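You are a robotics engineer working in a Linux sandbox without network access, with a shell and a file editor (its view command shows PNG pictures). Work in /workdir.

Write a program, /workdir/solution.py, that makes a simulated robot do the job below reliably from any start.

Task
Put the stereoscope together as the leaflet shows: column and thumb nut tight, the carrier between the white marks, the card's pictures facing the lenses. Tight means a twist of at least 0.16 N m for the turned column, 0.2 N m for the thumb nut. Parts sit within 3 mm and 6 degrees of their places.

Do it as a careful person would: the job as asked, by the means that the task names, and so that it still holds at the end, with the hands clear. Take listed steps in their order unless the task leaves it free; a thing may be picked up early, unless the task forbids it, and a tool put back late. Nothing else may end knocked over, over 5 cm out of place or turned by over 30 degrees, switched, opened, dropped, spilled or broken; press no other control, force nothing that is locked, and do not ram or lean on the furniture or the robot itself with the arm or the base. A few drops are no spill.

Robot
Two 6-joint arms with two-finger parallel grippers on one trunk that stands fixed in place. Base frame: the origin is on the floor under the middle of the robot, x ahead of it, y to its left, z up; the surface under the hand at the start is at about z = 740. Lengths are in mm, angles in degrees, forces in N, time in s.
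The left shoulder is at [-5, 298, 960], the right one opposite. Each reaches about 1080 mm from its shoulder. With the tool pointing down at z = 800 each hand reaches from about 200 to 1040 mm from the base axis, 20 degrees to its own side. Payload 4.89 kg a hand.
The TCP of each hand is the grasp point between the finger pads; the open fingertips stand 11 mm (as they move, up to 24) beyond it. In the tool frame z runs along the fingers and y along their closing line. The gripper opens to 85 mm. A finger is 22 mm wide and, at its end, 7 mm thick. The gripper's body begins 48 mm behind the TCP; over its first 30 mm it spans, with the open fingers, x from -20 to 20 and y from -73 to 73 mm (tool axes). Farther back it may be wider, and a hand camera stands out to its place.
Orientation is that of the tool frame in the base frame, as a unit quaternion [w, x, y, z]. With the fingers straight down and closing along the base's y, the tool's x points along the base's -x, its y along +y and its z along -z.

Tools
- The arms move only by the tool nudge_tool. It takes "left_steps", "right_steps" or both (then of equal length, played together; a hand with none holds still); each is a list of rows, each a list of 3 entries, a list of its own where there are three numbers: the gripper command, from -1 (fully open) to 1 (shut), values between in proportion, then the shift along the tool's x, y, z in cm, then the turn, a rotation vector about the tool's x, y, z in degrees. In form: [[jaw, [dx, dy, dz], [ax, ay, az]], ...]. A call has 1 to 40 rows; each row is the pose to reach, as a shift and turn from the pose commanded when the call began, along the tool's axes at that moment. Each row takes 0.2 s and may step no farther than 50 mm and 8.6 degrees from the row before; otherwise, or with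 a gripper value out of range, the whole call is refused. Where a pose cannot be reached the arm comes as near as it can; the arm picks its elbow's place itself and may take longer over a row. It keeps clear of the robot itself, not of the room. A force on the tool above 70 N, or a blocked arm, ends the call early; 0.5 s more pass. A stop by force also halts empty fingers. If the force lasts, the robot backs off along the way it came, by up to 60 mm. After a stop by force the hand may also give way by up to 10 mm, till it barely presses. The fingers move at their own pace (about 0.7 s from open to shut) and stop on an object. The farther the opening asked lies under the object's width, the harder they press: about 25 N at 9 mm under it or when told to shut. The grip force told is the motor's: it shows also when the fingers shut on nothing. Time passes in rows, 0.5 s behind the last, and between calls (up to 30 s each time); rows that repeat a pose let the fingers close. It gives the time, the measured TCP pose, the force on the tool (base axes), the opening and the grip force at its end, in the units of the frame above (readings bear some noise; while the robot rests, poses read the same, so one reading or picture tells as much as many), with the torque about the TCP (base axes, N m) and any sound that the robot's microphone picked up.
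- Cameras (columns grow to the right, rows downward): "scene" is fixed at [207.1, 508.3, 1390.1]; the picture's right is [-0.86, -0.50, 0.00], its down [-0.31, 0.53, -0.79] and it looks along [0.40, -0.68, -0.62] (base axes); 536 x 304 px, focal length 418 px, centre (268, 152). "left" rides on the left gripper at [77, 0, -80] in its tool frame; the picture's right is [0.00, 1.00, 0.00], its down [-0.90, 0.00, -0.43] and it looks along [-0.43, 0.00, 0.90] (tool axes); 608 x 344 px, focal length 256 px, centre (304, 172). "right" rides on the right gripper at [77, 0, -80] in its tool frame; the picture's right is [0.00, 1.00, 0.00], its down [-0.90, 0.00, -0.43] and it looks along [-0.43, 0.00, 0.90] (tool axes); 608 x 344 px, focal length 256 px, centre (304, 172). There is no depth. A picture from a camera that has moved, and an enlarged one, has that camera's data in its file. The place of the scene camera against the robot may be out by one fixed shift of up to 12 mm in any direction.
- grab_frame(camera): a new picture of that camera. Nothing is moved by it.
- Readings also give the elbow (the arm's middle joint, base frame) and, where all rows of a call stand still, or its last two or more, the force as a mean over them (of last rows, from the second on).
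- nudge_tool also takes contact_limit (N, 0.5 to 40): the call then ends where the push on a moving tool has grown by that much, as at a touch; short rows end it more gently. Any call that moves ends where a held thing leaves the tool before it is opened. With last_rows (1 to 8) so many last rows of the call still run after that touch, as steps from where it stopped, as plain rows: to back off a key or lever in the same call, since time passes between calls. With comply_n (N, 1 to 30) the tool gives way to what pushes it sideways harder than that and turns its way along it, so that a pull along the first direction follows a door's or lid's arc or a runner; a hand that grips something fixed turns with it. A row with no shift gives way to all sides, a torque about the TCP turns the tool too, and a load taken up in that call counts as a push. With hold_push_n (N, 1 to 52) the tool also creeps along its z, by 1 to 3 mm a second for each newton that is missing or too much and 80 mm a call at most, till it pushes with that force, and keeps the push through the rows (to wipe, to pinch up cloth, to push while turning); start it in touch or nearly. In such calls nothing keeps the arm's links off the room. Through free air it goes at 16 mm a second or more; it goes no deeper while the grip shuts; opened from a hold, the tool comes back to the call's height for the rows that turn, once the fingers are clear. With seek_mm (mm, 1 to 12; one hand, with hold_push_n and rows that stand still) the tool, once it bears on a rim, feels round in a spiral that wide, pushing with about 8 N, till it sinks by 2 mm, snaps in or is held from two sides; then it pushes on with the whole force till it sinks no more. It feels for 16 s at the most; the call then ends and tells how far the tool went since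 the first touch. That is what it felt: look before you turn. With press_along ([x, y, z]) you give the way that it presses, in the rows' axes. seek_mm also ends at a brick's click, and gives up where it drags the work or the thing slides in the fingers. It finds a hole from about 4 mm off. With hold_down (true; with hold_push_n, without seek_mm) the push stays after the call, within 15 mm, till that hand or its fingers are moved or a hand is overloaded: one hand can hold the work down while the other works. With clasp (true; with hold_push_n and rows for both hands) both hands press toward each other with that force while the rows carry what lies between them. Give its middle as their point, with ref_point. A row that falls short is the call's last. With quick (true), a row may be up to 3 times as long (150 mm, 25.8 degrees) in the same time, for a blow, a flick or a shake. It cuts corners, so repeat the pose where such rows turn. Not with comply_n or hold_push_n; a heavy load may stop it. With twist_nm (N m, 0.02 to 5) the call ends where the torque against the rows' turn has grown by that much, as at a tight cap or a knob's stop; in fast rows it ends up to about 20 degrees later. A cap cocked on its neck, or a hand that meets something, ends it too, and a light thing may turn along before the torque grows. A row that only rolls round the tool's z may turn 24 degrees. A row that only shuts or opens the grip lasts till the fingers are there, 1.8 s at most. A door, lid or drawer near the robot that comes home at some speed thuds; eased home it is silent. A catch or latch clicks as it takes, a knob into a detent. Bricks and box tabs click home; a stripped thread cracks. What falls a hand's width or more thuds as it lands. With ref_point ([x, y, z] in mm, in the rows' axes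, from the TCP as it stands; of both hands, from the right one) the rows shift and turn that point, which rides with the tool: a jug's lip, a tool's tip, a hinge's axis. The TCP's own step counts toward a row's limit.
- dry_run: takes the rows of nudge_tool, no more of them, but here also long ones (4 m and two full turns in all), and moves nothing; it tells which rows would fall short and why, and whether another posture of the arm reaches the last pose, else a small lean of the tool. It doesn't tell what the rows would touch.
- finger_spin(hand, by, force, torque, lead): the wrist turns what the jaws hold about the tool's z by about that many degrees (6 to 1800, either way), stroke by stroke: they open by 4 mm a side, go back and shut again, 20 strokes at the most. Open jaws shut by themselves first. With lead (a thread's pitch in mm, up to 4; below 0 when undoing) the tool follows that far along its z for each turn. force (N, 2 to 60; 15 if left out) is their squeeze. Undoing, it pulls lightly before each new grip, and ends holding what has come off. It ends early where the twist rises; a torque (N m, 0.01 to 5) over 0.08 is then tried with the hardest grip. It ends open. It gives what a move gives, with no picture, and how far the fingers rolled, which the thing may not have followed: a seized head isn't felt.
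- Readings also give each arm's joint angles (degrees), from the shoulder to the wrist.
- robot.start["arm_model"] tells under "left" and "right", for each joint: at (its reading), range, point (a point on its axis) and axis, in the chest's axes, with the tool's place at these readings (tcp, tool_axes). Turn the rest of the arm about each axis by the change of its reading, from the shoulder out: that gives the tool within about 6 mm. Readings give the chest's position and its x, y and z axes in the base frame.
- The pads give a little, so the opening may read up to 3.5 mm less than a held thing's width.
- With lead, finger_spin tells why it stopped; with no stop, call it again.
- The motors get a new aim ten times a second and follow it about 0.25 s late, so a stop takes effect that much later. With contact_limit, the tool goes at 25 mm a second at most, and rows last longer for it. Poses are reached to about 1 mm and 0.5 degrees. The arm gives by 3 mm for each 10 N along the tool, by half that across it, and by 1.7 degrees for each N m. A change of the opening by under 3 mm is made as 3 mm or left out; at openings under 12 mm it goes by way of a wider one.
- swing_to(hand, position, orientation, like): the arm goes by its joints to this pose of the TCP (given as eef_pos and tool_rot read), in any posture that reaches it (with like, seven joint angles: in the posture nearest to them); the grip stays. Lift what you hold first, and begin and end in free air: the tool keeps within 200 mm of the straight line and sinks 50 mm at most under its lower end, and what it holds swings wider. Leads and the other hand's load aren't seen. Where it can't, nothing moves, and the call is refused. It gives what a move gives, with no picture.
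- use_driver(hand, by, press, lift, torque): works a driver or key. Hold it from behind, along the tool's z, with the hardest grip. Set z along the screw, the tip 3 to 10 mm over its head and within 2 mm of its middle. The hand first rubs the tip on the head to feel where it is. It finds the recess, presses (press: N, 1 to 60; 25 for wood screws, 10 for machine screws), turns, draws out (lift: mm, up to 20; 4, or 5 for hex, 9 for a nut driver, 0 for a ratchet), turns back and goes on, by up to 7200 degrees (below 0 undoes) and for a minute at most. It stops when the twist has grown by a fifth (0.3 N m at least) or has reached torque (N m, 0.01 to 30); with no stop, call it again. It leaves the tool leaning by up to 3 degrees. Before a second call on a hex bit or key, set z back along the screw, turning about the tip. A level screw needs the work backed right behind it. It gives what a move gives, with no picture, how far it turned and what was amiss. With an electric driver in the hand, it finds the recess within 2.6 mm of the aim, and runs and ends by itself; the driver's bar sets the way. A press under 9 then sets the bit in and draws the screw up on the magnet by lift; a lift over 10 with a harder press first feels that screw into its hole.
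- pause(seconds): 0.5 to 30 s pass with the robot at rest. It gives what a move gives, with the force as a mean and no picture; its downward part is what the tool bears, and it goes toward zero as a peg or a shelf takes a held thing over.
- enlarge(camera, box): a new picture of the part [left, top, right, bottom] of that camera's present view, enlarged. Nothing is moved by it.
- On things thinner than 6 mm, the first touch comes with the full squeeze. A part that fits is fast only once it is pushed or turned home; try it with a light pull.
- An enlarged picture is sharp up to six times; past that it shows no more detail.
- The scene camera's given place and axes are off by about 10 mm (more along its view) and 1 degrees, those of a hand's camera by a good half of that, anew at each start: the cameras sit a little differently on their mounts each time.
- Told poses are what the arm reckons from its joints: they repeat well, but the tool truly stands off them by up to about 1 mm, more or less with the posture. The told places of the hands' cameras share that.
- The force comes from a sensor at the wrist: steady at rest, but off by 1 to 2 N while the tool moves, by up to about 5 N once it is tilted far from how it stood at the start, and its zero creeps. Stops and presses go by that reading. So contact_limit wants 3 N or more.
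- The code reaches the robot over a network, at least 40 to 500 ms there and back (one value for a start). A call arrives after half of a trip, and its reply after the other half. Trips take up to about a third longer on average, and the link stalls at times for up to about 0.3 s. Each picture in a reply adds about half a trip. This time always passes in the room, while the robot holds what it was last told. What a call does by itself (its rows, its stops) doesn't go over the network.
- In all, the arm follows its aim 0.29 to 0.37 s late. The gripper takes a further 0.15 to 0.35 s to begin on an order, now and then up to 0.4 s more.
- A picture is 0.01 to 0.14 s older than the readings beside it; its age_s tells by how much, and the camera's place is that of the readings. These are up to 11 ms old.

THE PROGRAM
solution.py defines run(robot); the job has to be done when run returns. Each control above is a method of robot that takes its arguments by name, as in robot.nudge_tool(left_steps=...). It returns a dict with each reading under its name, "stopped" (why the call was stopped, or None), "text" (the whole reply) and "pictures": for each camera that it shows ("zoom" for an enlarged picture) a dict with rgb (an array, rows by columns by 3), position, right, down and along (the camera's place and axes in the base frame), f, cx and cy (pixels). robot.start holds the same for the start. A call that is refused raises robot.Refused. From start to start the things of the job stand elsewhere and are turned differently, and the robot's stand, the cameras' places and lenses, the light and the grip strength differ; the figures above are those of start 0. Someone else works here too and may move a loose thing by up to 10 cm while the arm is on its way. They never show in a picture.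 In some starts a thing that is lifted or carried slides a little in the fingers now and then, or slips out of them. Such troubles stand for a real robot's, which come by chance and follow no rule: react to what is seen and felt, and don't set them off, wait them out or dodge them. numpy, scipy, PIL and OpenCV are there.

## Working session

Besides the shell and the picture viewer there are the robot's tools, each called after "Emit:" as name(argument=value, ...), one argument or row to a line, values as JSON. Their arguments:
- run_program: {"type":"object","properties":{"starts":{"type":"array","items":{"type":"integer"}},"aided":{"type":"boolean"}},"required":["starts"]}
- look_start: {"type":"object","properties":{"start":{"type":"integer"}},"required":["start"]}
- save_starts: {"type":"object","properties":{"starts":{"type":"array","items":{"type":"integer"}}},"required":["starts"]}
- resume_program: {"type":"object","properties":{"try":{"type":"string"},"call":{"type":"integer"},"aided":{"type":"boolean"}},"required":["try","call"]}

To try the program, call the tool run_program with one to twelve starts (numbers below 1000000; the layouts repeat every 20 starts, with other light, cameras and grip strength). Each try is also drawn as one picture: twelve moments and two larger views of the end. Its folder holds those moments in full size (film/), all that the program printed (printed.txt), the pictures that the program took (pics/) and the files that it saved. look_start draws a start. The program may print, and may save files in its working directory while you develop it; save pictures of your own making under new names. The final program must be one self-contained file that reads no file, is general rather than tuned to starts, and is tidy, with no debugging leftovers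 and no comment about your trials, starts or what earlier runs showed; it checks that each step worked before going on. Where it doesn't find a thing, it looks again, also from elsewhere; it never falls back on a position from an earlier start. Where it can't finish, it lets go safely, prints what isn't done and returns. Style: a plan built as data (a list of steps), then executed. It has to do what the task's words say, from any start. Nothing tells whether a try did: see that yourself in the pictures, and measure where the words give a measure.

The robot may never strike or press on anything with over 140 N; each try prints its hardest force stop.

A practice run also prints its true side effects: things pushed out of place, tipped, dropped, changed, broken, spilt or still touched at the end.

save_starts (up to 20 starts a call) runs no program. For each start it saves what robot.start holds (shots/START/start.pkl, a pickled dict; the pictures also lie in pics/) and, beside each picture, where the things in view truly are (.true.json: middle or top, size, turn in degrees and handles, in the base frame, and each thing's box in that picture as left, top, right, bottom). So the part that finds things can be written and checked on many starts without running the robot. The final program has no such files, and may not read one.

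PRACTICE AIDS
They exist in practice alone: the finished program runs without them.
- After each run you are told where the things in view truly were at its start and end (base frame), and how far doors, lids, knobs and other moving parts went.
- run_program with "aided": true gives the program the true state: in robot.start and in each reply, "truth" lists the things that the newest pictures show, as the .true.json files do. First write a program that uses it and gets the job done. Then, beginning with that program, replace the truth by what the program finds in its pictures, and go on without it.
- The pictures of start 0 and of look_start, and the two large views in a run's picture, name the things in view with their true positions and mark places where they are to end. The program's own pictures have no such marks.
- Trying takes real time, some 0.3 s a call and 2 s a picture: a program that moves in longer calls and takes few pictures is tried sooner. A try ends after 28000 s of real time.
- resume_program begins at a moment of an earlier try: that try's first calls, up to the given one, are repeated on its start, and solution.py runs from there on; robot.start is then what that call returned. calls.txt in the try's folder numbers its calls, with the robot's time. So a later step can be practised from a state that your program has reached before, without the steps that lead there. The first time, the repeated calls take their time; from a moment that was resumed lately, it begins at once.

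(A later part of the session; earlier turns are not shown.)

```bash
cd /workdir; cat dev/src/50_bench.py; cat dev/harness.py
```

```text
# ----------------------------------------------------------------------------------------------------------------
# Looking, moving, taking and setting down
# ----------------------------------------------------------------------------------------------------------------

# How far a thing may be from its expected pose in the hand, along and about the hand's axes.
RIGID = (0.02, 0.05, 0.05, 0.02, 0.02, 0.02)
GRIPPED = (1.5, 0.4, 1.5, 0.8, 1.5, 0.8)
UNMOVED = (0.15, 0.4, 0.15, 0.8, 0.15, 0.8)
SLID = (0.15, 0.4, 8, 0.8, 4, 0.8)


def sights(body, near=None, radius=45.0):
    """Points just off a body's upper skin: all over it, or round a place."""
    shape = body.shape
    points, normals = apply(body.pose, shape.skin + shape.skin_normals), shape.skin_normals @ body.pose[2, :3]
    keep = (normals > -0.5) & (near is None or norm(points[:, :2] - near[:2], axis=1) < radius)
    return points[keep][::1 + keep.sum() // 120]


def confirm(body, views, spread, reach=6.0):
    """Fits a body to the close views in which nothing hides it; it is an error if the newest does not show it too."""
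    before, views = body.pose, [view for view in views if Trace(view, body, 1.0).count > 20]
    if views and (locate(body, views, spread, reach) < 0.4 or edge_share(body, views[-1:]) < 0.27):
        body.pose = before
        raise Trouble(f'the {body.kind} is not where it was')


class Bench:
    """The two arms at the table."""

    def __init__(self, robot):
        self.link = Link(robot)
        self.right, self.left = Arm(self.link, 'right'), Arm(self.link, 'left')
        self.room = Room([self.right, self.left])
        self.bodies = self.room.bodies

    def go(self, arm, goals, **options):
        """Takes the tool to the first of the goals to which there is a free way."""
        for goal in goals:
            if max(gap(arm.pose, goal)) < 1.5:
                return
            route = self.room.route(arm, goal)
            if route:
                arm.move(route + [goal], quick=arm.load is None, **options)
                if gap(arm.pose, goal)[0] > 6:
                    raise Trouble(f'the {arm.side} arm fell short')
                return
        raise Trouble(f'there is no free way for the {arm.side} arm')

    def park(self, arm):
        if gap(arm.pose, PARKED[arm.side])[0] > 20:
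            self.go(arm, [PARKED[arm.side]])

    def travel(self, arm, goals):
        """Moves one arm, with the other one parked."""
        self.park(self.room.other(arm))
        self.go(arm, goals)

    def picture(self, arm, points=None, margin=8.0):
        """A view of the points, or a whole one, from where the hand is."""
        if points is not None:
            points = np.vstack([points + (a * margin, b * margin, 0) for a in SIDES for b in SIDES])
        if arm.load:
            arm.load.body.pose = arm.pose @ arm.load.grip
        return arm.picture([replace(b) if arm.load and b is arm.load.body else b for b in self.bodies.values()], points)

    def look_round(self, arm, points, count, earlier=(), margin=12.0):
        """Views of the points from that many sides, other than those of the earlier tool poses."""
        views = []
        for _ in range(count):
            poses = self.room.viewpoints(arm, points, list(earlier) + [view.tool for view in views])
            self.travel(arm, itertools.islice(poses, 8))
            views.append(self.picture(arm, points, margin))
        return views

    def calibrate(self, arm):
        """Finds how a camera sits, from the finger pads at two openings, before another background if need be."""
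        for bearing in (0, 40, -40):
            self.travel(arm, [shift(450, PARKED[arm.side][1, 3] / 2, 1100) @ turn(z=bearing) @ DOWN])
            pads, fits = [], []
            for opening in (70, 30):
                arm.set_fingers(opening)
                body = Body(pad_shape(arm.opening), np.eye(4))
                around = [corner + (0, side * 12, side * 8) for corner in body.shape.corners for side in SIDES]
                view = arm.picture([], apply(arm.pose, around))
                pads.append(Guess(body, [view.without(view.screens[-1]).from_tool()], RIGID))
            for start in itertools.product((0, -6, 6, -12, 12), (0, -6, 6), (0, -11, 11)):
                arm.mount.pose = shift(*start)
                fits.append((min(fit(pads, (7, 4, 2.5, 1.5, 0.8), arm.mount)), arm.mount.pose))
            arm.mount.pose = max(fits, key=lambda f: f[0])[1]
            if min(fit(pads, (3, 2, 1, 0.7), arm.mount)) > 0.55:
                arm.pads = pads
                return
        raise Trouble(f'the {arm.side} camera does not show the finger pads clearly')

    @staticmethod
    def fit_in_hand(arm, view, start, spread, reach=0.0):
        """The share of the held part's outline that a view shows near a pose in the hand, and the pose it has there.

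        A slide shows in the edges that run across the picture; the hood and the card have too few of those.
        """
        part = replace(arm.load.body, pose=start)
        guess = Guess(part, [view.from_tool((1, 1) if part.kind in ('hood', 'card') else (0.1, 3))], spread, arm.pinch)
        if reach:
            guess.search(reach, 5, (2, 4))
        return fit([guess], (2.0, 1.2, 0.8))[0], part.pose

    def check_grip(self, arm, near):
        """Looks at the held part near a pose of it, and follows it if it has slid."""
        load = arm.load
        self.travel(arm, itertools.islice(self.room.showing_places(arm, near @ inv(load.grip)), 4))
        view = self.picture(arm, sights(replace(load.body, pose=arm.pose @ load.grip)))
        if not arm.holds():
            raise Trouble(f'the {load.body.kind} has slipped out of the fingers')
        del view.screens[:-1]
        self.follow_slide(arm, view)

    def follow_slide(self, arm, view):
        """Finds how far the held part has slid down or swung. The card is seen edge on, where this does not show."""
        load = arm.load
        share, seen = self.fit_in_hand(arm, view, load.seen, SLID)
        for drop, swing in itertools.product((0, 18), (0, 8, -8, 16, -16, 24, -24)):
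            start = arm.pinch @ shift(z=drop) @ turn(y=swing) @ inv(arm.pinch) @ load.seen
            other = self.fit_in_hand(arm, view, start, SLID, 10)
            share, seen = other if other[0] > share + 0.04 else (share, seen)
            if share > 0.9 * load.share:
                break
        if share < 0.55 * load.share:
            raise Trouble(f'the {load.body.kind} does not show in the fingers as it should')
        moved = load.body.kind != 'card' and max(gap(seen, load.seen)) > 1.3
        if moved and share > self.fit_in_hand(arm, view, load.seen, UNMOVED)[0] + 0.12:
            load.grip, load.seen = seen @ inv(load.seen) @ load.grip, seen

    def take(self, part, grasp, views, spread):
        """Closes the fingers on a part; it is looked at again over it and when the fingers stand round it."""
        arm, hold, part.pose = grasp.arm, grasp.hold, grasp.start
        self.room.tried[arm, hold, grasp.lean] += 1
        entry, *prising = hold.way_in(grasp.tool)
        self.travel(arm, [straightened(part.kind, part.pose) @ entry @ shift(z=-Room.HOVER)])
        arm.set_fingers(hold.approach)
        views = views + [self.picture(arm, sights(part))]
        confirm(part, views, spread, 4)
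        goal = straightened(part.kind, part.pose) @ entry
        near = goal @ shift(z=-hold.reach - 10)
        if arm.play(between(arm.pose, near, 8) + between(near, goal, 2.5) + [goal], contact_limit=5)['stopped']:
            if gap(arm.pose, goal)[0] > 3:
                raise Trouble(f'the fingers met something on their way round the {part.kind}')
            goal = raised(goal, max(0.0, arm.pose[2, 3] - goal[2, 3]) + 1.2)
        arm.settle(goal)
        views.append(self.picture(arm, sights(part)))
        confirm(part, views, spread, 2)
        part.pose, free = straightened(part.kind, part.pose), arm.weigh()
        if prising:
            arm.move([part.pose @ pose for pose in prising + prising[-1:]], contact_limit=5)
            part.pose = part.pose @ turn(y=hold.prise)
        arm.set_fingers(0)
        if not max(0.9, hold.width - 5) < arm.opening < hold.width + 4:
            raise Trouble(f'the fingers did not close on the {part.kind}')
        view = self.picture(arm, sights(part))
        miss = to_vector(inv(part.pose @ grasp.tool) @ view.tool) * (1, 0, 1, 0, 1, 0)
        arm.load = Load(part, hold, part.pose, free, inv(grasp.tool @ from_vector(miss)))
        arm.load.share, seen = self.fit_in_hand(arm, view.without(part), arm.load.grip, GRIPPED)
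        arm.load.seen = seen if max(gap(seen, arm.load.grip)) < 3 else arm.load.grip

    @staticmethod
    def lift(arm, height):
        arm.move(between(arm.pose, raised(arm.pose, height), 8) + [raised(arm.pose, height)])

    def lift_off(self, arm, height):
        """Lifts the part that was just gripped; if anything hangs on it, both go back down."""
        start, kind = arm.pose, arm.load.body.kind
        self.lift(arm, height)
        if arm.weigh() - arm.load.free > (2.3 if kind in SLOTS else 4.0):
            arm.play(between(arm.pose, start, 2), contact_limit=6)
            self.release(arm, arm.load.hold.approach)
            raise Trouble(f'something hangs on the {kind}')

    @staticmethod
    def lower(arm, seat, depth):
        """Lowers the held part by depth onto its seat, until it touches; returns how far above the seat it is."""
        top = depth + 5
        start = raised(seat, top) @ inv(arm.load.grip)
        over = raised(start, max(0.0, arm.height_over(seat) - top))
        if not arm.play(between(arm.pose, over, 4, 2) + between(over, start, 3) + [start], contact_limit=5)['stopped']:
            arm.settle(start, arm.load.grip)
            middle = np.linspace(depth - 5, 4, int(max(0, np.ceil((depth - 9) / 2.3))))
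            heights = np.minimum.accumulate(np.r_[np.arange(top - 1, depth - 4.5, -1), middle, np.arange(3, -6, -1)])
            arm.play([raised(start, height - top) for height in heights], contact_limit=3.5)
        return arm.height_over(seat)

    def insert(self, arm, seat, depth, slack, offsets):
        """Tries the held part at offsets from its seat, across and along the closing line; tells whether it went in."""
        axes, highest = unit(arm.pose[:3, :2].T * (1, 1, 0)), 0.0
        for offset in offsets:
            height = self.lower(arm, shift(*offset @ axes) @ seat, depth)
            if height < max(slack, highest - 0.8 * depth):
                return True
            highest = max(highest, height)
            self.lift(arm, depth + 5)
        return False

    def feel(self, arm, seat, depth, slack):
        """Feels round for the way onto a stud; tells whether the held part went on."""
        self.lower(arm, seat, depth)
        arm.play([arm.pose] * 2, hold_push_n=6, seek_mm=3, press_along=(-UP @ arm.pose[:3, :3]).tolist())
        if arm.height_over(seat) < slack:
            return True
        self.lift(arm, depth + 5)
        return False

    @staticmethod
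    def release(arm, opening):
        """Opens the fingers and draws them back."""
        if arm.load:
            arm.load.body.pose, arm.load = arm.pose @ arm.load.grip, None
        arm.set_fingers(opening)
        away = arm.pose @ shift(z=-Room.HOVER)
        arm.move(between(arm.pose, away, 15) + [away])

    def set_down(self, arm, pose):
        """Stands the held part at a pose on the table or in a slot of the holder."""
        self.check_grip(arm, raised(pose, 30))
        self.go(arm, [raised(pose, 40) @ inv(arm.load.grip)], contact_limit=6)
        if arm.load.body.kind == 'card':
            self.insert(arm, pose, 10, 7, [(0, 0.7 * k) for k in (0, 1, -1, 2, -2, 3, -3, 4, -4, 0)])
        else:
            self.lower(arm, pose, 5)
        self.release(arm, arm.load.hold.approach)

    def slide(self, part, arm, opening, way):
        """Presses the fingertips on a part at the first pose of a way, and slides it along the others.

        The card is looked at once more, as the fingertips cannot tell it from the table.
        """
        touch = way[0]
        arm.set_fingers(opening)
        self.travel(arm, [raised(touch, 12) @ shift(z=-Room.HOVER)])
        if part.kind == 'card':
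            confirm(replace(part), [self.picture(arm, sights(part)).without(part)], standing(part), 10)
        arm.move(between(arm.pose, raised(touch, 12), 10), contact_limit=5)
        if not arm.play(between(arm.pose, raised(touch, -6), 1.5), contact_limit=3)['stopped']:
            raise Trouble('the fingertips met nothing to slide')
        poses = [pose @ inv(touch) @ arm.pose for a, b in zip(way, way[1:]) for pose in between(a, b, 4, 2)]
        arm.move([arm.pose] * 2 + poses, hold_push_n=6, press_along=(-UP @ arm.pose[:3, :3]).tolist())
        part.pose = way[-1] @ inv(touch) @ part.pose
        self.lift(arm, 15)

    def let_go(self, arm):
        """Frees a hand after a mishap. What it still holds goes back onto the table, by touch alone if need be."""
        if arm.load and arm.holds():
            place = origin = arm.load.origin
            if floor_under(arm.load.body.kind, origin)[2, 3] > TABLE + 3:
                place = min(self.room.stands(arm.load.body), key=lambda pose: gap(pose, origin)[1], default=origin)
            with contextlib.suppress(Trouble):
                self.lift(arm, max(5.0, min(70.0, TABLE + 230 - (arm.pose @ arm.load.grip)[2, 3])))
                return self.set_down(arm, place)
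        if arm.load and arm.holds():
            with contextlib.suppress(Trouble):
                self.travel(arm, [raised(place, 60) @ inv(arm.load.grip)])
            floor = raised(arm.pose, TABLE - 3 - placed(arm.pose, arm.cargo)[:, 2].min())
            arm.play(between(arm.pose, floor, 4), contact_limit=4)
            return self.release(arm, arm.load.hold.approach)
        if arm.load:
            arm.load.body.pose, arm.load = levelled(arm.pose @ arm.load.grip, TABLE), None
        if self.room.clearance(placed(arm.pose, hand_balls(round(arm.opening))), self.room.others()) < 20:
            self.release(arm, arm.opening + 12 if arm.aim < 1 < arm.opening else arm.aim)

    def screw(self, arm, seat, twist, rolls):
        """Turns the held part clockwise, stroke by stroke, until it takes the twist and a margin.

        The margin is cut each time that the fingers slip round the part first.
        """
        part, hold, height = arm.load.body, arm.load.hold, arm.height_over(seat)
        part.pose, arm.load = levelled(arm.pose @ arm.load.grip, seat[2, 3]), None
        low = (part.pose @ hold.tool(0, 1))[:3, 3]
        centre, zero = apply(inv(arm.pose), np.r_[low[:2], arm.pose[2, 3]]), arm.twist
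        margins, most = [0.07, 0.06, 0.04, 0.02], 0.0

        def stroke(by, pace, **options):
            count = int(np.ceil(by / pace))
            rows = [(0, 0, 0, 0, 0, by * i / count) for i in range(1, count + 1)]
            return arm.send(rows, ref_point=centre.tolist(), **options)['stopped']

        for _ in range(5 + int((max(height, 0) + 3) / PITCH * 360 / (rolls[1] - rolls[0] - 25))):
            start = arm.roll(arm.pose)
            snug = most > 0.12 or stroke(max(5.0, rolls[1] - 25 - start), 23.5 if height > 2.2 else 12,
                                         hold_push_n=6, twist_nm=0.14) or arm.twist - zero > 0.1
            for _ in range(min(20, int((rolls[1] - arm.roll(arm.pose)) / 3))) if snug else ():
                stroke(3, 3)
                most = max(most, arm.twist - zero)
                if most >= twist + margins[0]:
                    return
            margins = margins[1:] if most > 0.12 else margins
            if not margins:
                break
            height = max(0.0, height - (arm.roll(arm.pose) - start) / 360 * PITCH)
            arm.aim, by = hold.width + 9, rolls[0] - arm.roll(arm.pose)
            count, rise = int(np.ceil(abs(by) / 23.5)), (inv(arm.commanded) @ arm.pose)[2, 3]
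            arm.send([np.zeros(6)] + [(0, 0, rise, 0, 0, by * i / count) for i in range(count + 1)])
            zero, centre = arm.twist, np.zeros(3)
            arm.move([arm.rolled(low + UP * height, -UP, arm.roll(arm.pose))] * 2, opening=0)
            if arm.opening < hold.width - 5:
                raise Trouble(f'the {part.kind} has come off its thread')
        raise Trouble(f'the {part.kind} does not get tight')



# ---- development harness ----
import pickle, time, os
from PIL import Image
np.set_printoptions(precision=2,suppress=True,linewidth=170)
_print=print; LOGF=open('log.txt','w')
def log(*a): _print(*a,file=LOGF,flush=True)
def print(*a): _print(*a); log('####',*a)
def overlay(view,bodies,label=''):
    im=(255*(view.rgb/255.)**0.7).astype(np.uint8)
    for b in bodies:
        t=Trace(view,b,1.0)
        if not t.count: continue
        m,tr=t.match(np.zeros(t.count),max(.5,1/t.scale))
        for p,w in zip(t.pixels,tr/t.weight):
            cv2.circle(im,tuple(int(round(v*16)) for v in p),12,(0,255,0) if w>.4 else (255,0,255),-1,cv2.LINE_AA,4)
    im=im[::-1,::-1].copy(); cv2.putText(im,label,(3,14),0,0.5,(255,255,0),1)
    return im
COUNT=[0,0]; QUIET=[0]
def _save(view,body,share):
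    COUNT[0]+=1; Image.fromarray(overlay(view,[body],f'{COUNT[0]} c{COUNT[1]} {body.kind} {share:.2f}')).save(f'fit{COUNT[0]:03d}.jpg',quality=88); return f'#{COUNT[0]}'
TRUTH=[[]]
TNAME={'foot':'iron foot','rail':'slide rail','hood':'eye hood','board':'lens board','lens':'framed lens','fin':'dividing fin','carrier':'card carrier','card':'stereo card','column':'turned column','nut':'thumb nut','holder':'slotted holder','leaflet':'leaflet'}
def _true(b):
    ts=[t for t in TRUTH[0] if t['name']==TNAME[b.kind]]
    return min(ts,key=lambda t:norm(b.middle-t['centre'])) if ts else None
def _at(b):
    t=_true(b); return f'at={b.pose[:3,3].round(1)} yaw={heading(b.pose[:3,0]):.1f} tilt={angle(b.pose[:3,2],UP):.1f}'+(f" ERR={(b.middle-t['centre']).round(1)} T{t['yaw']:.0f}/{t['tilt']}" if t else '')
def _inhand(arm):
    b=replace(arm.load.body,pose=arm.pose@arm.load.grip); t=_true(b)
    return f" TRUE-in-tool={apply(inv(arm.pose),t['centre']).round(1)} est={apply(arm.load.grip,b.shape.middle).round(1)} T{t['yaw']:.0f}/{t['tilt']} est{heading(b.pose[:3,0]):.0f}/{angle(b.pose[:3,2],UP):.0f}" if t else ''
_confirm=confirm
def confirm(body,views,spread,reach=6.0):
    old=body.pose
    try: _confirm(body,views,spread,reach)
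    finally:
        a,b=edge_share(body,views),edge_share(body,views[-1:]); log(f'  confirm{_save(views[-1],body,b)} {body.kind} n={len(views)} {a:.2f} last={b:.2f} d={to_vector(inv(old)@body.pose).round(1)} {_at(body)}')
_examine=examine
def examine(body,views,*a,**k):
    f=_examine(body,views,*a,**k)
    log(f'  examine{_save(views[-1].without(body),f.body,f.edges) if len(views)<6 else ""} {body.kind} n={len(views)} e={f.edges:.2f} c={f.colours:.2f}{f" facing={facing(f.body,[v.without(body) for v in views]):.2f}" if body.kind=="card" else ""} d={to_vector(inv(body.pose)@f.body.pose).round(1)} {_at(f.body)}'); return f
_cg=Bench.check_grip
def _check_grip(self,arm,near):
    old=arm.load.seen
    try: return _cg(self,arm,near)
    finally:
        v=LAST[0].from_tool(); v.screens=v.screens[-1:]; b=replace(arm.load.body,pose=arm.load.seen); sh=edge_share(b,[v])
        log(f'  grip{_save(v,b,sh)} {b.kind} share={sh:.2f}/{arm.load.share:.2f} change={to_vector(inv(old)@arm.load.seen).round(1)} seen-grip={to_vector(inv(arm.load.grip)@arm.load.seen).round(1)}'+_inhand(arm))
Bench.check_grip=_check_grip
def _wrap(cls,name,show):
    f=getattr(cls,name); static=isinstance(cls.__dict__[name],staticmethod)
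    def g(*a,**k):
        t=time.process_time(); r=f(*a,**k); log(f'  {name}:',show(r,*a),f'cpu={time.process_time()-t:.1f}' if time.process_time()-t>2 else ''); return r
    setattr(cls,name,staticmethod(g) if static else g)
_wrap(Bench,'lower',lambda r,arm,seat,d:f'{r:.1f} {to_vector(inv(seat)@arm.pose@arm.load.grip).round(1)}')
_wrap(Bench,'feel',lambda r,s,arm,seat,*a:f'{r} {to_vector(inv(seat)@arm.pose@arm.load.grip).round(1)}')
_wrap(Bench,'take',lambda r,s,p,g,*a:f'{g.arm.side} {g.hold.point} reach {g.hold.reach} lean {angle(g.tool[:3,2],-UP):.0f} cost {g.cost:.2f} opening {g.arm.opening} share {g.arm.load.share:.2f}'+_inhand(g.arm))
_wrap(Bench,'calibrate',lambda r,s,a:f'{a.side} {to_vector(a.mount.pose)} {[round(edge_share(g.body,g.views),2) for g in a.pads]}')
_wrap(Job,'survey',lambda r,s:f'wall {s.room.wall} front {s.room.front} mount {to_vector(s.right.mount.pose)}')
_wrap(Job,'find_fallen',lambda r,s,p,*a:f'{p.kind} e={r.edges:.2f} c={r.colours:.2f} '+(_at(r.body) if r.body else ''))
_wrap(Job,'choose_bearing',lambda r,s:r)
_wrap(Job,'follow_rail',lambda r,s,v:_at(s.bodies['rail']))
_wrap(Job,'fits',lambda r,s,st,*a:f'{st.part} {r} {to_vector(inv(s.own_seat(st))@s.bodies[st.part].pose).round(1)}')
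_wrap(Room,'drag',lambda r,s,p:f'{r[0].side} at {r[2][0][:3,3].round()} z {r[2][0][:3,2]} way {(r[2][1]-r[2][0])[:3,3]}')
_wrap(Room,'sweep',lambda r,s,*a:r and f'front {s.front} {[(*p[:2,3].round().tolist(),round(heading(p[:3,0]))) for p in r[2]]}')
_wrap(Job,'stages',lambda r,*a:f'{len(r)} {[(round(heading(p[:3,1])),round(angle(p[:3,2],UP))) for p in r]}')
_wrap(Arm,'weigh',lambda r,*a:r)
_wrap(Room,'rolls',lambda r,*a:r)
_call=Link.call
def _logged(self,control,**k):
    r=_call(self,control,**k); COUNT[1]+=1; TRUTH[0]=r.get('truth') or TRUTH[0]
    if control not in('enlarge','grab_frame'):
        side='left' if 'left_steps' in k or k.get('hand')=='left' else 'right'
        opt={a:b for a,b in k.items() if not a.endswith('_steps') and a not in('ref_point','press_along')}
        extra=[l for l in r['text'].split('\n') if any(w in l.lower() for w in('sound','thud','click','crack','heard'))]
        log(f"    call{COUNT[1]} t={r['time_s']} {side[0]} {'' if control=='nudge_tool' else control} {opt} pos={r[side+'_eef_pos']} F={r[side+'_wrist_force']} T={r[side+'_ft_torque'][2]} o={r[side+'_opening']} {(r['stopped'] or '')[:90]} {extra or ''}")
    return r
Link.call=_logged
_picture=Arm.picture
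def _lpic(self,*a,**k):
    v=LAST[0]=_picture(self,*a,**k); TCPS[COUNT[1]]=(self.side,v.tool,self.opening,v.mount.pose,v.mount.table); pickle.dump(TCPS,open('tcps.pkl','wb')); return v
LAST=[None]; TCPS={}; Arm.picture=_lpic
def snapshot(b,label):
    st=dict(start=dict(arm_model=b.link.robot.start['arm_model']),bodies={k:(v.kind,v.pose) for k,v in b.bodies.items()},wall=b.room.wall,front=b.room.front,back=b.room.back,fences=[f.pose for f in b.room.fences],count=list(COUNT),done=[s.part for s in b.done],bearing=b.bearing,
        arms={a.side:dict(mount=a.mount.pose,table=a.mount.table,aim=a.aim,pads=bool(a.pads),load=a.load and dict(name=[k for k,v in b.bodies.items() if v is a.load.body][0],hold=HOLDS[a.load.body.kind].index(a.load.hold),rest=(a.load.origin,a.load.free,a.load.grip,a.load.seen,a.load.share))) for a in b.room.arms})
    pickle.dump(st,open(f'state_{COUNT[1]:03d}_{label.replace(" ","")}.pkl','wb'))
_perform=Job.perform
def _lperform(self,step):
    log('=====',step.part,'t',self.link.readings['time_s'],'call',COUNT[1]); snapshot(self,step.part)
    try: return _perform(self,step)
    except Trouble: snapshot(self,'trouble'); raise
Job.perform=_lperform
_inspect=Job.inspect
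def _linspect(self):
    log('===== inspect t',self.link.readings['time_s'],'call',COUNT[1]); snapshot(self,'inspect'); _inspect(self)
Job.inspect=_linspect
def restore(robot,blob):
    st=pickle.loads(blob); pic=dict(rgb=np.full((344,608,3),100,np.uint8),right=[0,1,0],down=[.9026,0,.4306],along=[.4306,0,-.9026],f=255.5,cx=304,cy=172)
    robot.start=dict(st['start'],**{k:v for k,v in robot.start.items() if k!='pictures'},pictures=dict(left=pic,right=pic))
    b=Job(robot); b.room.front=st.get('front',0.0); COUNT[:]=st['count']; b.room.wall,b.room.back,b.room.fences=st['wall'],st['back'],[Body(NEIGHBOURS,p) for p in st['fences']]
    b.bodies.update({k:Body(SHAPES[kind],pose,kind) for k,(kind,pose) in st['bodies'].items()}); b.done=[STEPS[k] for k in st['done']]; b.bearing=st['bearing']; b.surveyed=True
    for a in b.room.arms:
        s=st['arms'][a.side]; a.mount.pose,a.mount.table,a.aim=s['mount'],s['table'],s['aim']
        if s['pads']: a.pads=[Guess(Body(SHAPES['nut'],np.eye(4)),[],FREE)]
        if s['load']: p=b.bodies[s['load']['name']]; a.load=Load(p,HOLDS[p.kind][s['load']['hold']],*s['load']['rest'])
    return b
```

```bash
cd /workdir; cp -r dev/src /tmp/src_b9; sed -n 248,266p dev/src/40_room.py; cat dev/src/30_search.py; cat dev/st.py; cat dev/ed.py; ls runs/047_start155 | head -50
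```

```text
            poses = [start] + between(*way[:2], 20) + between(*way[1:], 20)
            if (self.can_slide(arm, opening, [pose @ tool for pose in poses], bodies)
                    and all(self.clearance(card.balls(raised(pose @ lying, 5)), bodies) > 4 for pose in poses)):
                return arm, opening, [pose @ tool for pose in way]
        return None

    def slots(self, kind, others):
        """The poses in the holder that are meant for such a part and are free."""
        if kind not in SLOTS or 'holder' not in self.bodies:
            return []
        poses = [self.bodies['holder'].pose @ t @ shift(*slot) for t in likenesses('holder') for slot in SLOTS[kind]]
        return [pose for pose in poses if all(apart(pose, body.pose) > 60 for body in others if body.kind in SLOTS)]

    def has_space_for(self, body, known):
        """Whether a body can be at its pose, with the known ones where they are."""
        points = body.balls()
        slotted = any(apart(slot, body.pose) < 8 and abs(slot - body.pose)[2, 3] < 4
                      for slot in self.slots(body.kind, []))
        solid = [other for other in known if body.kind != 'foot' and not (slotted and other.kind == 'holder')]
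# ----------------------------------------------------------------------------------------------------------------
# Searching the table for a shape
# ----------------------------------------------------------------------------------------------------------------

# How far a thing may be from its expected pose, along and about the base's axes.
STANDING = (5, 5, 0.6, 0.15, 0.15, 5)
LEANING = (5, 5, 0.8, 2, 2, 5)
MOUNTED = (5, 5, 1.0, 0.5, 0.5, 5)
FREE = (5, 5, 5, 4, 4, 5)


@functools.cache
def rests(kind):
    """The poses in which a part can rest on the floor of its frame, over the origin; the upright one is first."""
    shape = SHAPES[kind]
    planes, poses = ConvexHull(shape.corners).equations, []
    for down in [-UP] + [np.array(way, float) for way in FALLS.get(kind, ())]:
        heights = -(planes[:, :3] @ shape.middle + planes[:, 3])
        normal = planes[np.argmax(planes[:, :3] @ down / heights), :3] if down[2] >= 0 else down
        pose = frame(axes=Rotation.align_vectors([-UP], [normal])[0].as_matrix())
        poses.append(shift(*-apply(pose, shape.middle)[:2], -apply(pose, shape.corners)[:, 2].min()) @ pose)
    return poses


@functools.cache
def postures(kind):
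    """A part's rests, followed by the poses that it takes when it is propped up at one side or another."""
    corners, poses = SHAPES[kind].corners, list(rests(kind))
    for rest, way in itertools.product(rests(kind), np.array([X, Y, np.negative(X), np.negative(Y)])):
        step = min(17.0, 22 / np.ptp(apply(rest, corners) @ way) / DEGREE)
        for tilt in np.arange(step, min(36.0, 4.5 * step), step):
            pose = turn(*np.cross(way, UP) * tilt) @ rest
            poses.append(raised(pose, -apply(pose, corners)[:, 2].min()))
    return poses


@functools.cache
def floors(kind):
    """Where the floor lies in a part's frame, for each way in which it can rest."""
    return np.array([likeness @ inv(rest) for rest in rests(kind) for likeness in likenesses(kind)])


def floor_under(kind, pose):
    """The most level of the floors on which a part could rest at a pose."""
    return pose @ floors(kind)[np.argmax(floors(kind)[:, :3, 2] @ pose[2, :3])]


def is_askew(kind, pose):
    return angle(floor_under(kind, pose)[:3, 2], UP) > 6


@functools.cache
def levels(kind):
    """The heights at which a part usually stands: on the table, in the holder and at its place."""
    return np.array([TABLE] + [TABLE + slot[2] for slot in SLOTS.get(kind, ())]
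                    + [seat_height(name) for name in STEPS if name.split()[0] == kind])


def straightened(kind, pose):
    """A part's pose, made a resting one on a usual level as far as it differs only a little from that."""
    if is_askew(kind, pose):
        return pose
    floor = floor_under(kind, pose)
    height = max(floor[2, 3], TABLE)
    level = levels(kind)[np.argmin(abs(levels(kind) - height))]
    return levelled(floor, level if abs(level - height) < 3.2 else height) @ inv(floor) @ pose


def standing(body):
    """How far the pose of a loose thing may differ from the expected one."""
    if is_askew(body.kind, body.pose):
        return FREE
    return LEANING if body.kind in SLOTS or body.pose[2, 2] < 0.99 else STANDING


@functools.cache
def stencil(kind, posture):
    """Points on the level edges that a resting part shows from above, and the headings of the edges there."""
    pose, rows = postures(kind)[posture], []
    for eye in circle(190, 400, sides=8):
        at, along, _, contour = SHAPES[kind].outline(apply(inv(pose), eye))
        at, along = apply(pose, at), along @ pose[:3, :3].T
        weight = np.where(contour, 1, 0.3) * (1 - along[:, 2] ** 2) ** 2 * (at[:, 2] < Scan.LAYER * (Scan.LAYERS - 1))
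        rows.append(np.c_[at, np.arctan2(along[:, 1], along[:, 0]) / DEGREE, weight])
    rows = np.vstack(rows)
    rows = rows[np.lexsort((rows[:, 1], rows[:, 0], rows[:, 2].round()))]
    shares = np.cumsum(rows[:, 4]) / rows[:, 4].sum()
    return rows[np.searchsorted(shares, (np.arange(130) + 0.5) / 130), :4]


class Scan:
    """The level edges in the space over a stretch of the table, gathered from views; known bodies are left out."""
    CELL, LAYER, LAYERS, HEADINGS, RIM = 3.0, 4.0, 31, 8, 80

    def __init__(self, views, low=(270, -740), high=(1130, 330), floor=TABLE, known=()):
        self.low, self.floor = np.array(low, float), floor
        self.size = tuple(np.ceil((high - self.low) / self.CELL).astype(int).tolist())
        self.edges = np.zeros((self.LAYERS, self.size[1], self.size[0]), np.complex64)
        seen, self.maps = np.full(self.edges.shape, 0.15, np.float32), {}
        for view in views:
            image = np.dstack([cv2.GaussianBlur(view.tones, (0, 0), 0.9), view.worth(known)])
            lens = np.array([[view.f, 0, view.centre[0]], [0, view.f, view.centre[1]], [0, 0, 1]])
            for layer in range(self.LAYERS):
                plane = inv(view.pose) @ shift(*self.low, floor + layer * self.LAYER)
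                warp = lens @ (plane[:3, [0, 1, 3]] * (self.CELL, self.CELL, 1))
                flat = cv2.warpPerspective(image, warp, self.size, flags=cv2.INTER_LINEAR | cv2.WARP_INVERSE_MAP)
                dx, dy = (cv2.Sobel(flat, -1, *way, scale=0.25) for way in ((1, 0), (0, 1)))
                xx, yy, xy = (cv2.transform(term, np.float32([[1, 2, 2, 0]])) for term in (dx * dx, dy * dy, dx * dy))
                worth = cv2.erode(flat[..., 3].copy(), None)
                gain = worth / (xx + yy + (0.12 * (flat[..., 0] + 25)) ** 2)
                self.edges[layer].real += (yy - xx) * gain
                self.edges[layer].imag -= 2 * xy * gain
                seen[layer] += worth
        self.edges /= seen

    def along(self, layer, way):
        """How clearly an edge runs along one of the headings in each cell of a layer, with a rim of empty cells."""
        if (layer, way) not in self.maps:
            response = (self.edges[layer] * np.exp(-2j * np.pi * way / self.HEADINGS)).real
            self.maps[layer, way] = np.pad(np.rint(100 * response).astype(np.int8), self.RIM)
        return self.maps[layer, way]

    def wall(self):
        """The y of the wall on the right, from the long edge at its foot; None if there is no such edge."""
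        xs, ys = (self.low[i] + self.CELL * np.arange(self.size[i]) for i in (0, 1))
        clearness = self.edges[0].real[:, (xs > 380) & (xs < 900)].mean(1) * (ys < -480)
        return ys[clearness.argmax()] if clearness.max() > 0.2 else None

    def front(self):
        """The x of the table's front edge; None if there is no such edge."""
        clearness = -self.edges[0].real.mean(0)
        return self.low[0] + self.CELL * clearness.argmax() if clearness.max() > 0.35 else None

    def places(self, kind, posture=0):
        """A resting part where it matches the edges, as (score, body), the best first."""
        points, rest = stencil(kind, posture), postures(kind)[posture]
        span = 60 if kind == 'leaflet' else 360 / (TURNS.get(kind, 1) if abs(rest[2, 2]) > 0.999 else 1)
        count = 1 if span < 45 else int(np.ceil(span * DEGREE * min(140, SHAPES[kind].radius) / 5))
        best, yaws = np.full(self.size[::-1], -1, np.int16), np.zeros(self.size[::-1])
        for yaw in (np.arange(count) / count - 0.5) * span:
            cells = np.rint(apply(turn(z=yaw), points[:, :3]) / (self.CELL, self.CELL, self.LAYER)).astype(int)
            ways = np.rint((points[:, 3] + yaw) * self.HEADINGS / 180).astype(int) % self.HEADINGS
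            score = np.zeros_like(best)
            for (x, y, layer), way in zip((cells + (self.RIM, self.RIM, 0)).tolist(), ways.tolist()):
                score += self.along(layer, way)[y:y + self.size[1], x:x + self.size[0]]
            yaws[score > best] = yaw
            np.maximum(best, score, out=best)
        rows, columns = np.nonzero((best == ndimage.maximum_filter(best, 9)) & (best > 0))
        for i in np.argsort(-best[rows, columns])[:300]:
            cell = rows[i], columns[i]
            place = shift(*(self.low + self.CELL * np.array(cell[::-1])), self.floor) @ turn(z=yaws[cell])
            yield best[cell] / (100 * len(points)), Body(SHAPES[kind], place @ rest, kind)


def turned(body, *way):
    """The body, turned about its own middle by a rotation vector."""
    return replace(body, pose=body.pose @ shift(*body.shape.middle) @ turn(*way) @ shift(*-body.shape.middle))


def is_flat_card(kind, pose):
    return kind == 'card' and abs(pose[2, 2]) < 0.6


def read_card(card, views, earlier):
    """A flat card, the way round that its pictures show; if they lie down, the way nearest to an earlier pose."""
    ways = [turned(card, *way) for way in np.vstack([np.zeros(3), 180 * np.eye(3)])]
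    shown = max((way for way in ways if way.pose[2, 0] < 0), key=lambda way: facing(way, views))
    if facing(shown, views) > 0:
        return shown
    return max((way for way in ways if way.pose[2, 0] > 0), key=lambda way: way.pose[:3, 1] @ earlier[:3, 1])


def overlap(a, b):
    """Whether two bodies take up the same space, rather than just touch."""
    if norm(a.middle - b.middle) > a.shape.radius + b.shape.radius:
        return False
    distances = (x.shape.distance(apply(inv(x.pose) @ y.pose, y.shape.sparse)) for x, y in ((a, b), (b, a)))
    return norm(a.middle - b.middle) < 8 or any(np.mean(distance < -0.5) > 0.08 for distance in distances)


@dataclass
class Find:
    """A body as fitted to views, and how well its edges and its colours agree with them."""
    body: Body
    edges: float = 0.0
    colours: float = 0.0

    @property
    def rating(self):
        return self.edges + self.colours

    @property
    def rank(self):
        """Of two finds that agree about as well, one that stands upright is the more likely."""
        return self.likely, self.edges + 0.35 * self.colours + 0.06 * (self.likely and self.body.pose[2, 2] > 0.995)

    @property
    def likely(self):
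        return (self.edges > 0.42 and self.colours > 0.3) or (self.edges > 0.68 and self.colours > 0.1)

    @property
    def sure(self):
        return self.edges > 0.54 and self.colours > 0.42


def examine(body, views, spread, reach=5.0, bias=0.1):
    """Fits a copy of the body to the views; if its two ends differ, it is turned round where that wins by the bias."""
    views, finds = [view.without(body) for view in views], []
    mistakable = body.kind in ('rail', 'hood', 'nut') or (body.kind == 'lens' and body.pose[2, 2] < 0.5)
    over = (180, 0, 0) if body.kind in ('nut', 'lens') else (0, 0, 180)
    for trial in [replace(body)] + ([turned(body, *over)] if mistakable else []):
        finds.append(Find(trial, locate(trial, views, spread, reach), colour_share(trial, views)))
    find = finds[-1] if finds[-1].rating > finds[0].rating + bias else finds[0]
    if body.kind == 'card' and not is_flat_card(body.kind, body.pose) and facing(find.body, views) < -3 * bias:
        find.body = turned(find.body, *over)
    return find


def candidates(streams, views, allowed, count=3):
    """The most promising of the bodies that scans suggest."""
    places = heapq.merge(*streams, key=lambda place: -place[0])
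    places = list(itertools.islice((place for place in places if allowed(place[1])), 7 * count))
    places = [place for place in places if place[0] > places[0][0] - 0.15]
    yield from (body for _, body in sorted(places, key=lambda p: -p[0] - 0.4 * colour_share(p[1], views))[:count])


def best_find(bodies, views, allowed, bias=0.0, eager=True):
    """Examines bodies one by one. If eager it stops at the first that is sure; else it works on the best ones."""
    finds = []
    for body in filter(allowed, bodies):
        find = examine(body, views, standing(body), 15 if body.kind == 'leaflet' else 5, bias)
        finds += [find] if allowed(find.body) else []
        if eager and finds and finds[-1].sure:
            break
    for find in [] if eager else sorted(finds, key=lambda f: -f.rating)[:3]:
        while not any(other.sure for other in finds):
            tilts = [turned(find.body, *way) for way in np.vstack([np.zeros(3), circle(4, 0, sides=4)])]
            better = max((examine(body, views, FREE, 5, 0.1) for body in tilts), key=lambda f: f.rating)
            if better.rating < find.rating + 0.02 or not allowed(better.body):
                break
            finds.append(find := better)
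    return max(finds, key=lambda f: f.rank, default=Find(None))


# load a state for offline planning:  j=load(path)
import sys,glob,pickle,time,os
os.makedirs('/tmp/st',exist_ok=True); os.chdir('/tmp/st')
exec(compile(''.join(open(f).read() for f in sorted(glob.glob('/workdir/dev/src/[0-9]*.py')))+open('/workdir/dev/harness.py').read(),'src','exec'))
def load(p):
    class R: start=pickle.load(open('/workdir/shots/1/start.pkl','rb')); Refused=Exception
    return restore(R,open(p,'rb').read())
def G(g): return None if g is None else f'{g.arm.side} {HOLDS_OF(g)} lean {g.lean} cost {g.cost:.2f} end={g.end[:3,3].round()} yaw {heading(g.end[:3,0]):.0f} tilt {angle(g.end[:3,2],UP):.0f}'
def HOLDS_OF(g): return (g.hold.point,g.hold.reach)

def plot(j,label='',extra=()):
    im=np.full((420,420,3),230,np.uint8); P=lambda p:np.rint(np.c_[(280-p[:,1])*.45,(1150-p[:,0])*.45]*16).astype(np.int32)
    for k,b in sorted(j.bodies.items(),key=lambda kb:kb[1].middle[2]):
        col=(220,40,40) if j.pending and k==j.pending.part else (60,60,200) if b.pose[2,3]>830 else (90,90,90)
        for pc in b.shape.pieces: cv2.polylines(im,[cv2.convexHull(P(apply(b.pose,pc.points)))],True,col,1,cv2.LINE_AA,4)
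    cv2.line(im,(int((280-j.room.wall)*.45),0),(int((280-j.room.wall)*.45),420),(0,120,0)); cv2.line(im,(0,int(826*.45)),(420,int(826*.45)),(0,120,0))
    cv2.putText(im,label,(3,14),0,.5,(0,0,0),1); return im
def edit(p,*pairs):
    p=p if p.startswith('/') else '/workdir/dev/src/'+p; s=open(p).read()
    for a,b in zip(pairs[::2],pairs[1::2]):
        assert a in s,(p,a); s=s.replace(a,b,1)
    open(p,'w').write(s)
calls.txt
film
film.png
fit018.jpg
fit019.jpg
fit020.jpg
fit021.jpg
fit022.jpg
fit023.jpg
fit024.jpg
fit025.jpg
fit026.jpg
fit027.jpg
fit028.jpg
fit029.jpg
fit030.jpg
fit031.jpg
fit032.jpg
fit033.jpg
fit034.jpg
fit035.jpg
fit036.jpg
fit037.jpg
fit038.jpg
fit039.jpg
fit040.jpg
fit041.jpg
fit042.jpg
fit043.jpg
fit044.jpg
fit045.jpg
fit046.jpg
fit047.jpg
fit048.jpg
fit049.jpg
fit050.jpg
fit051.jpg
fit052.jpg
fit053.jpg
fit054.jpg
fit055.jpg
fit056.jpg
fit057.jpg
fit058.jpg
fit059.jpg
fit060.jpg
fit061.jpg
fit062.jpg
fit063.jpg
fit064.jpg
```

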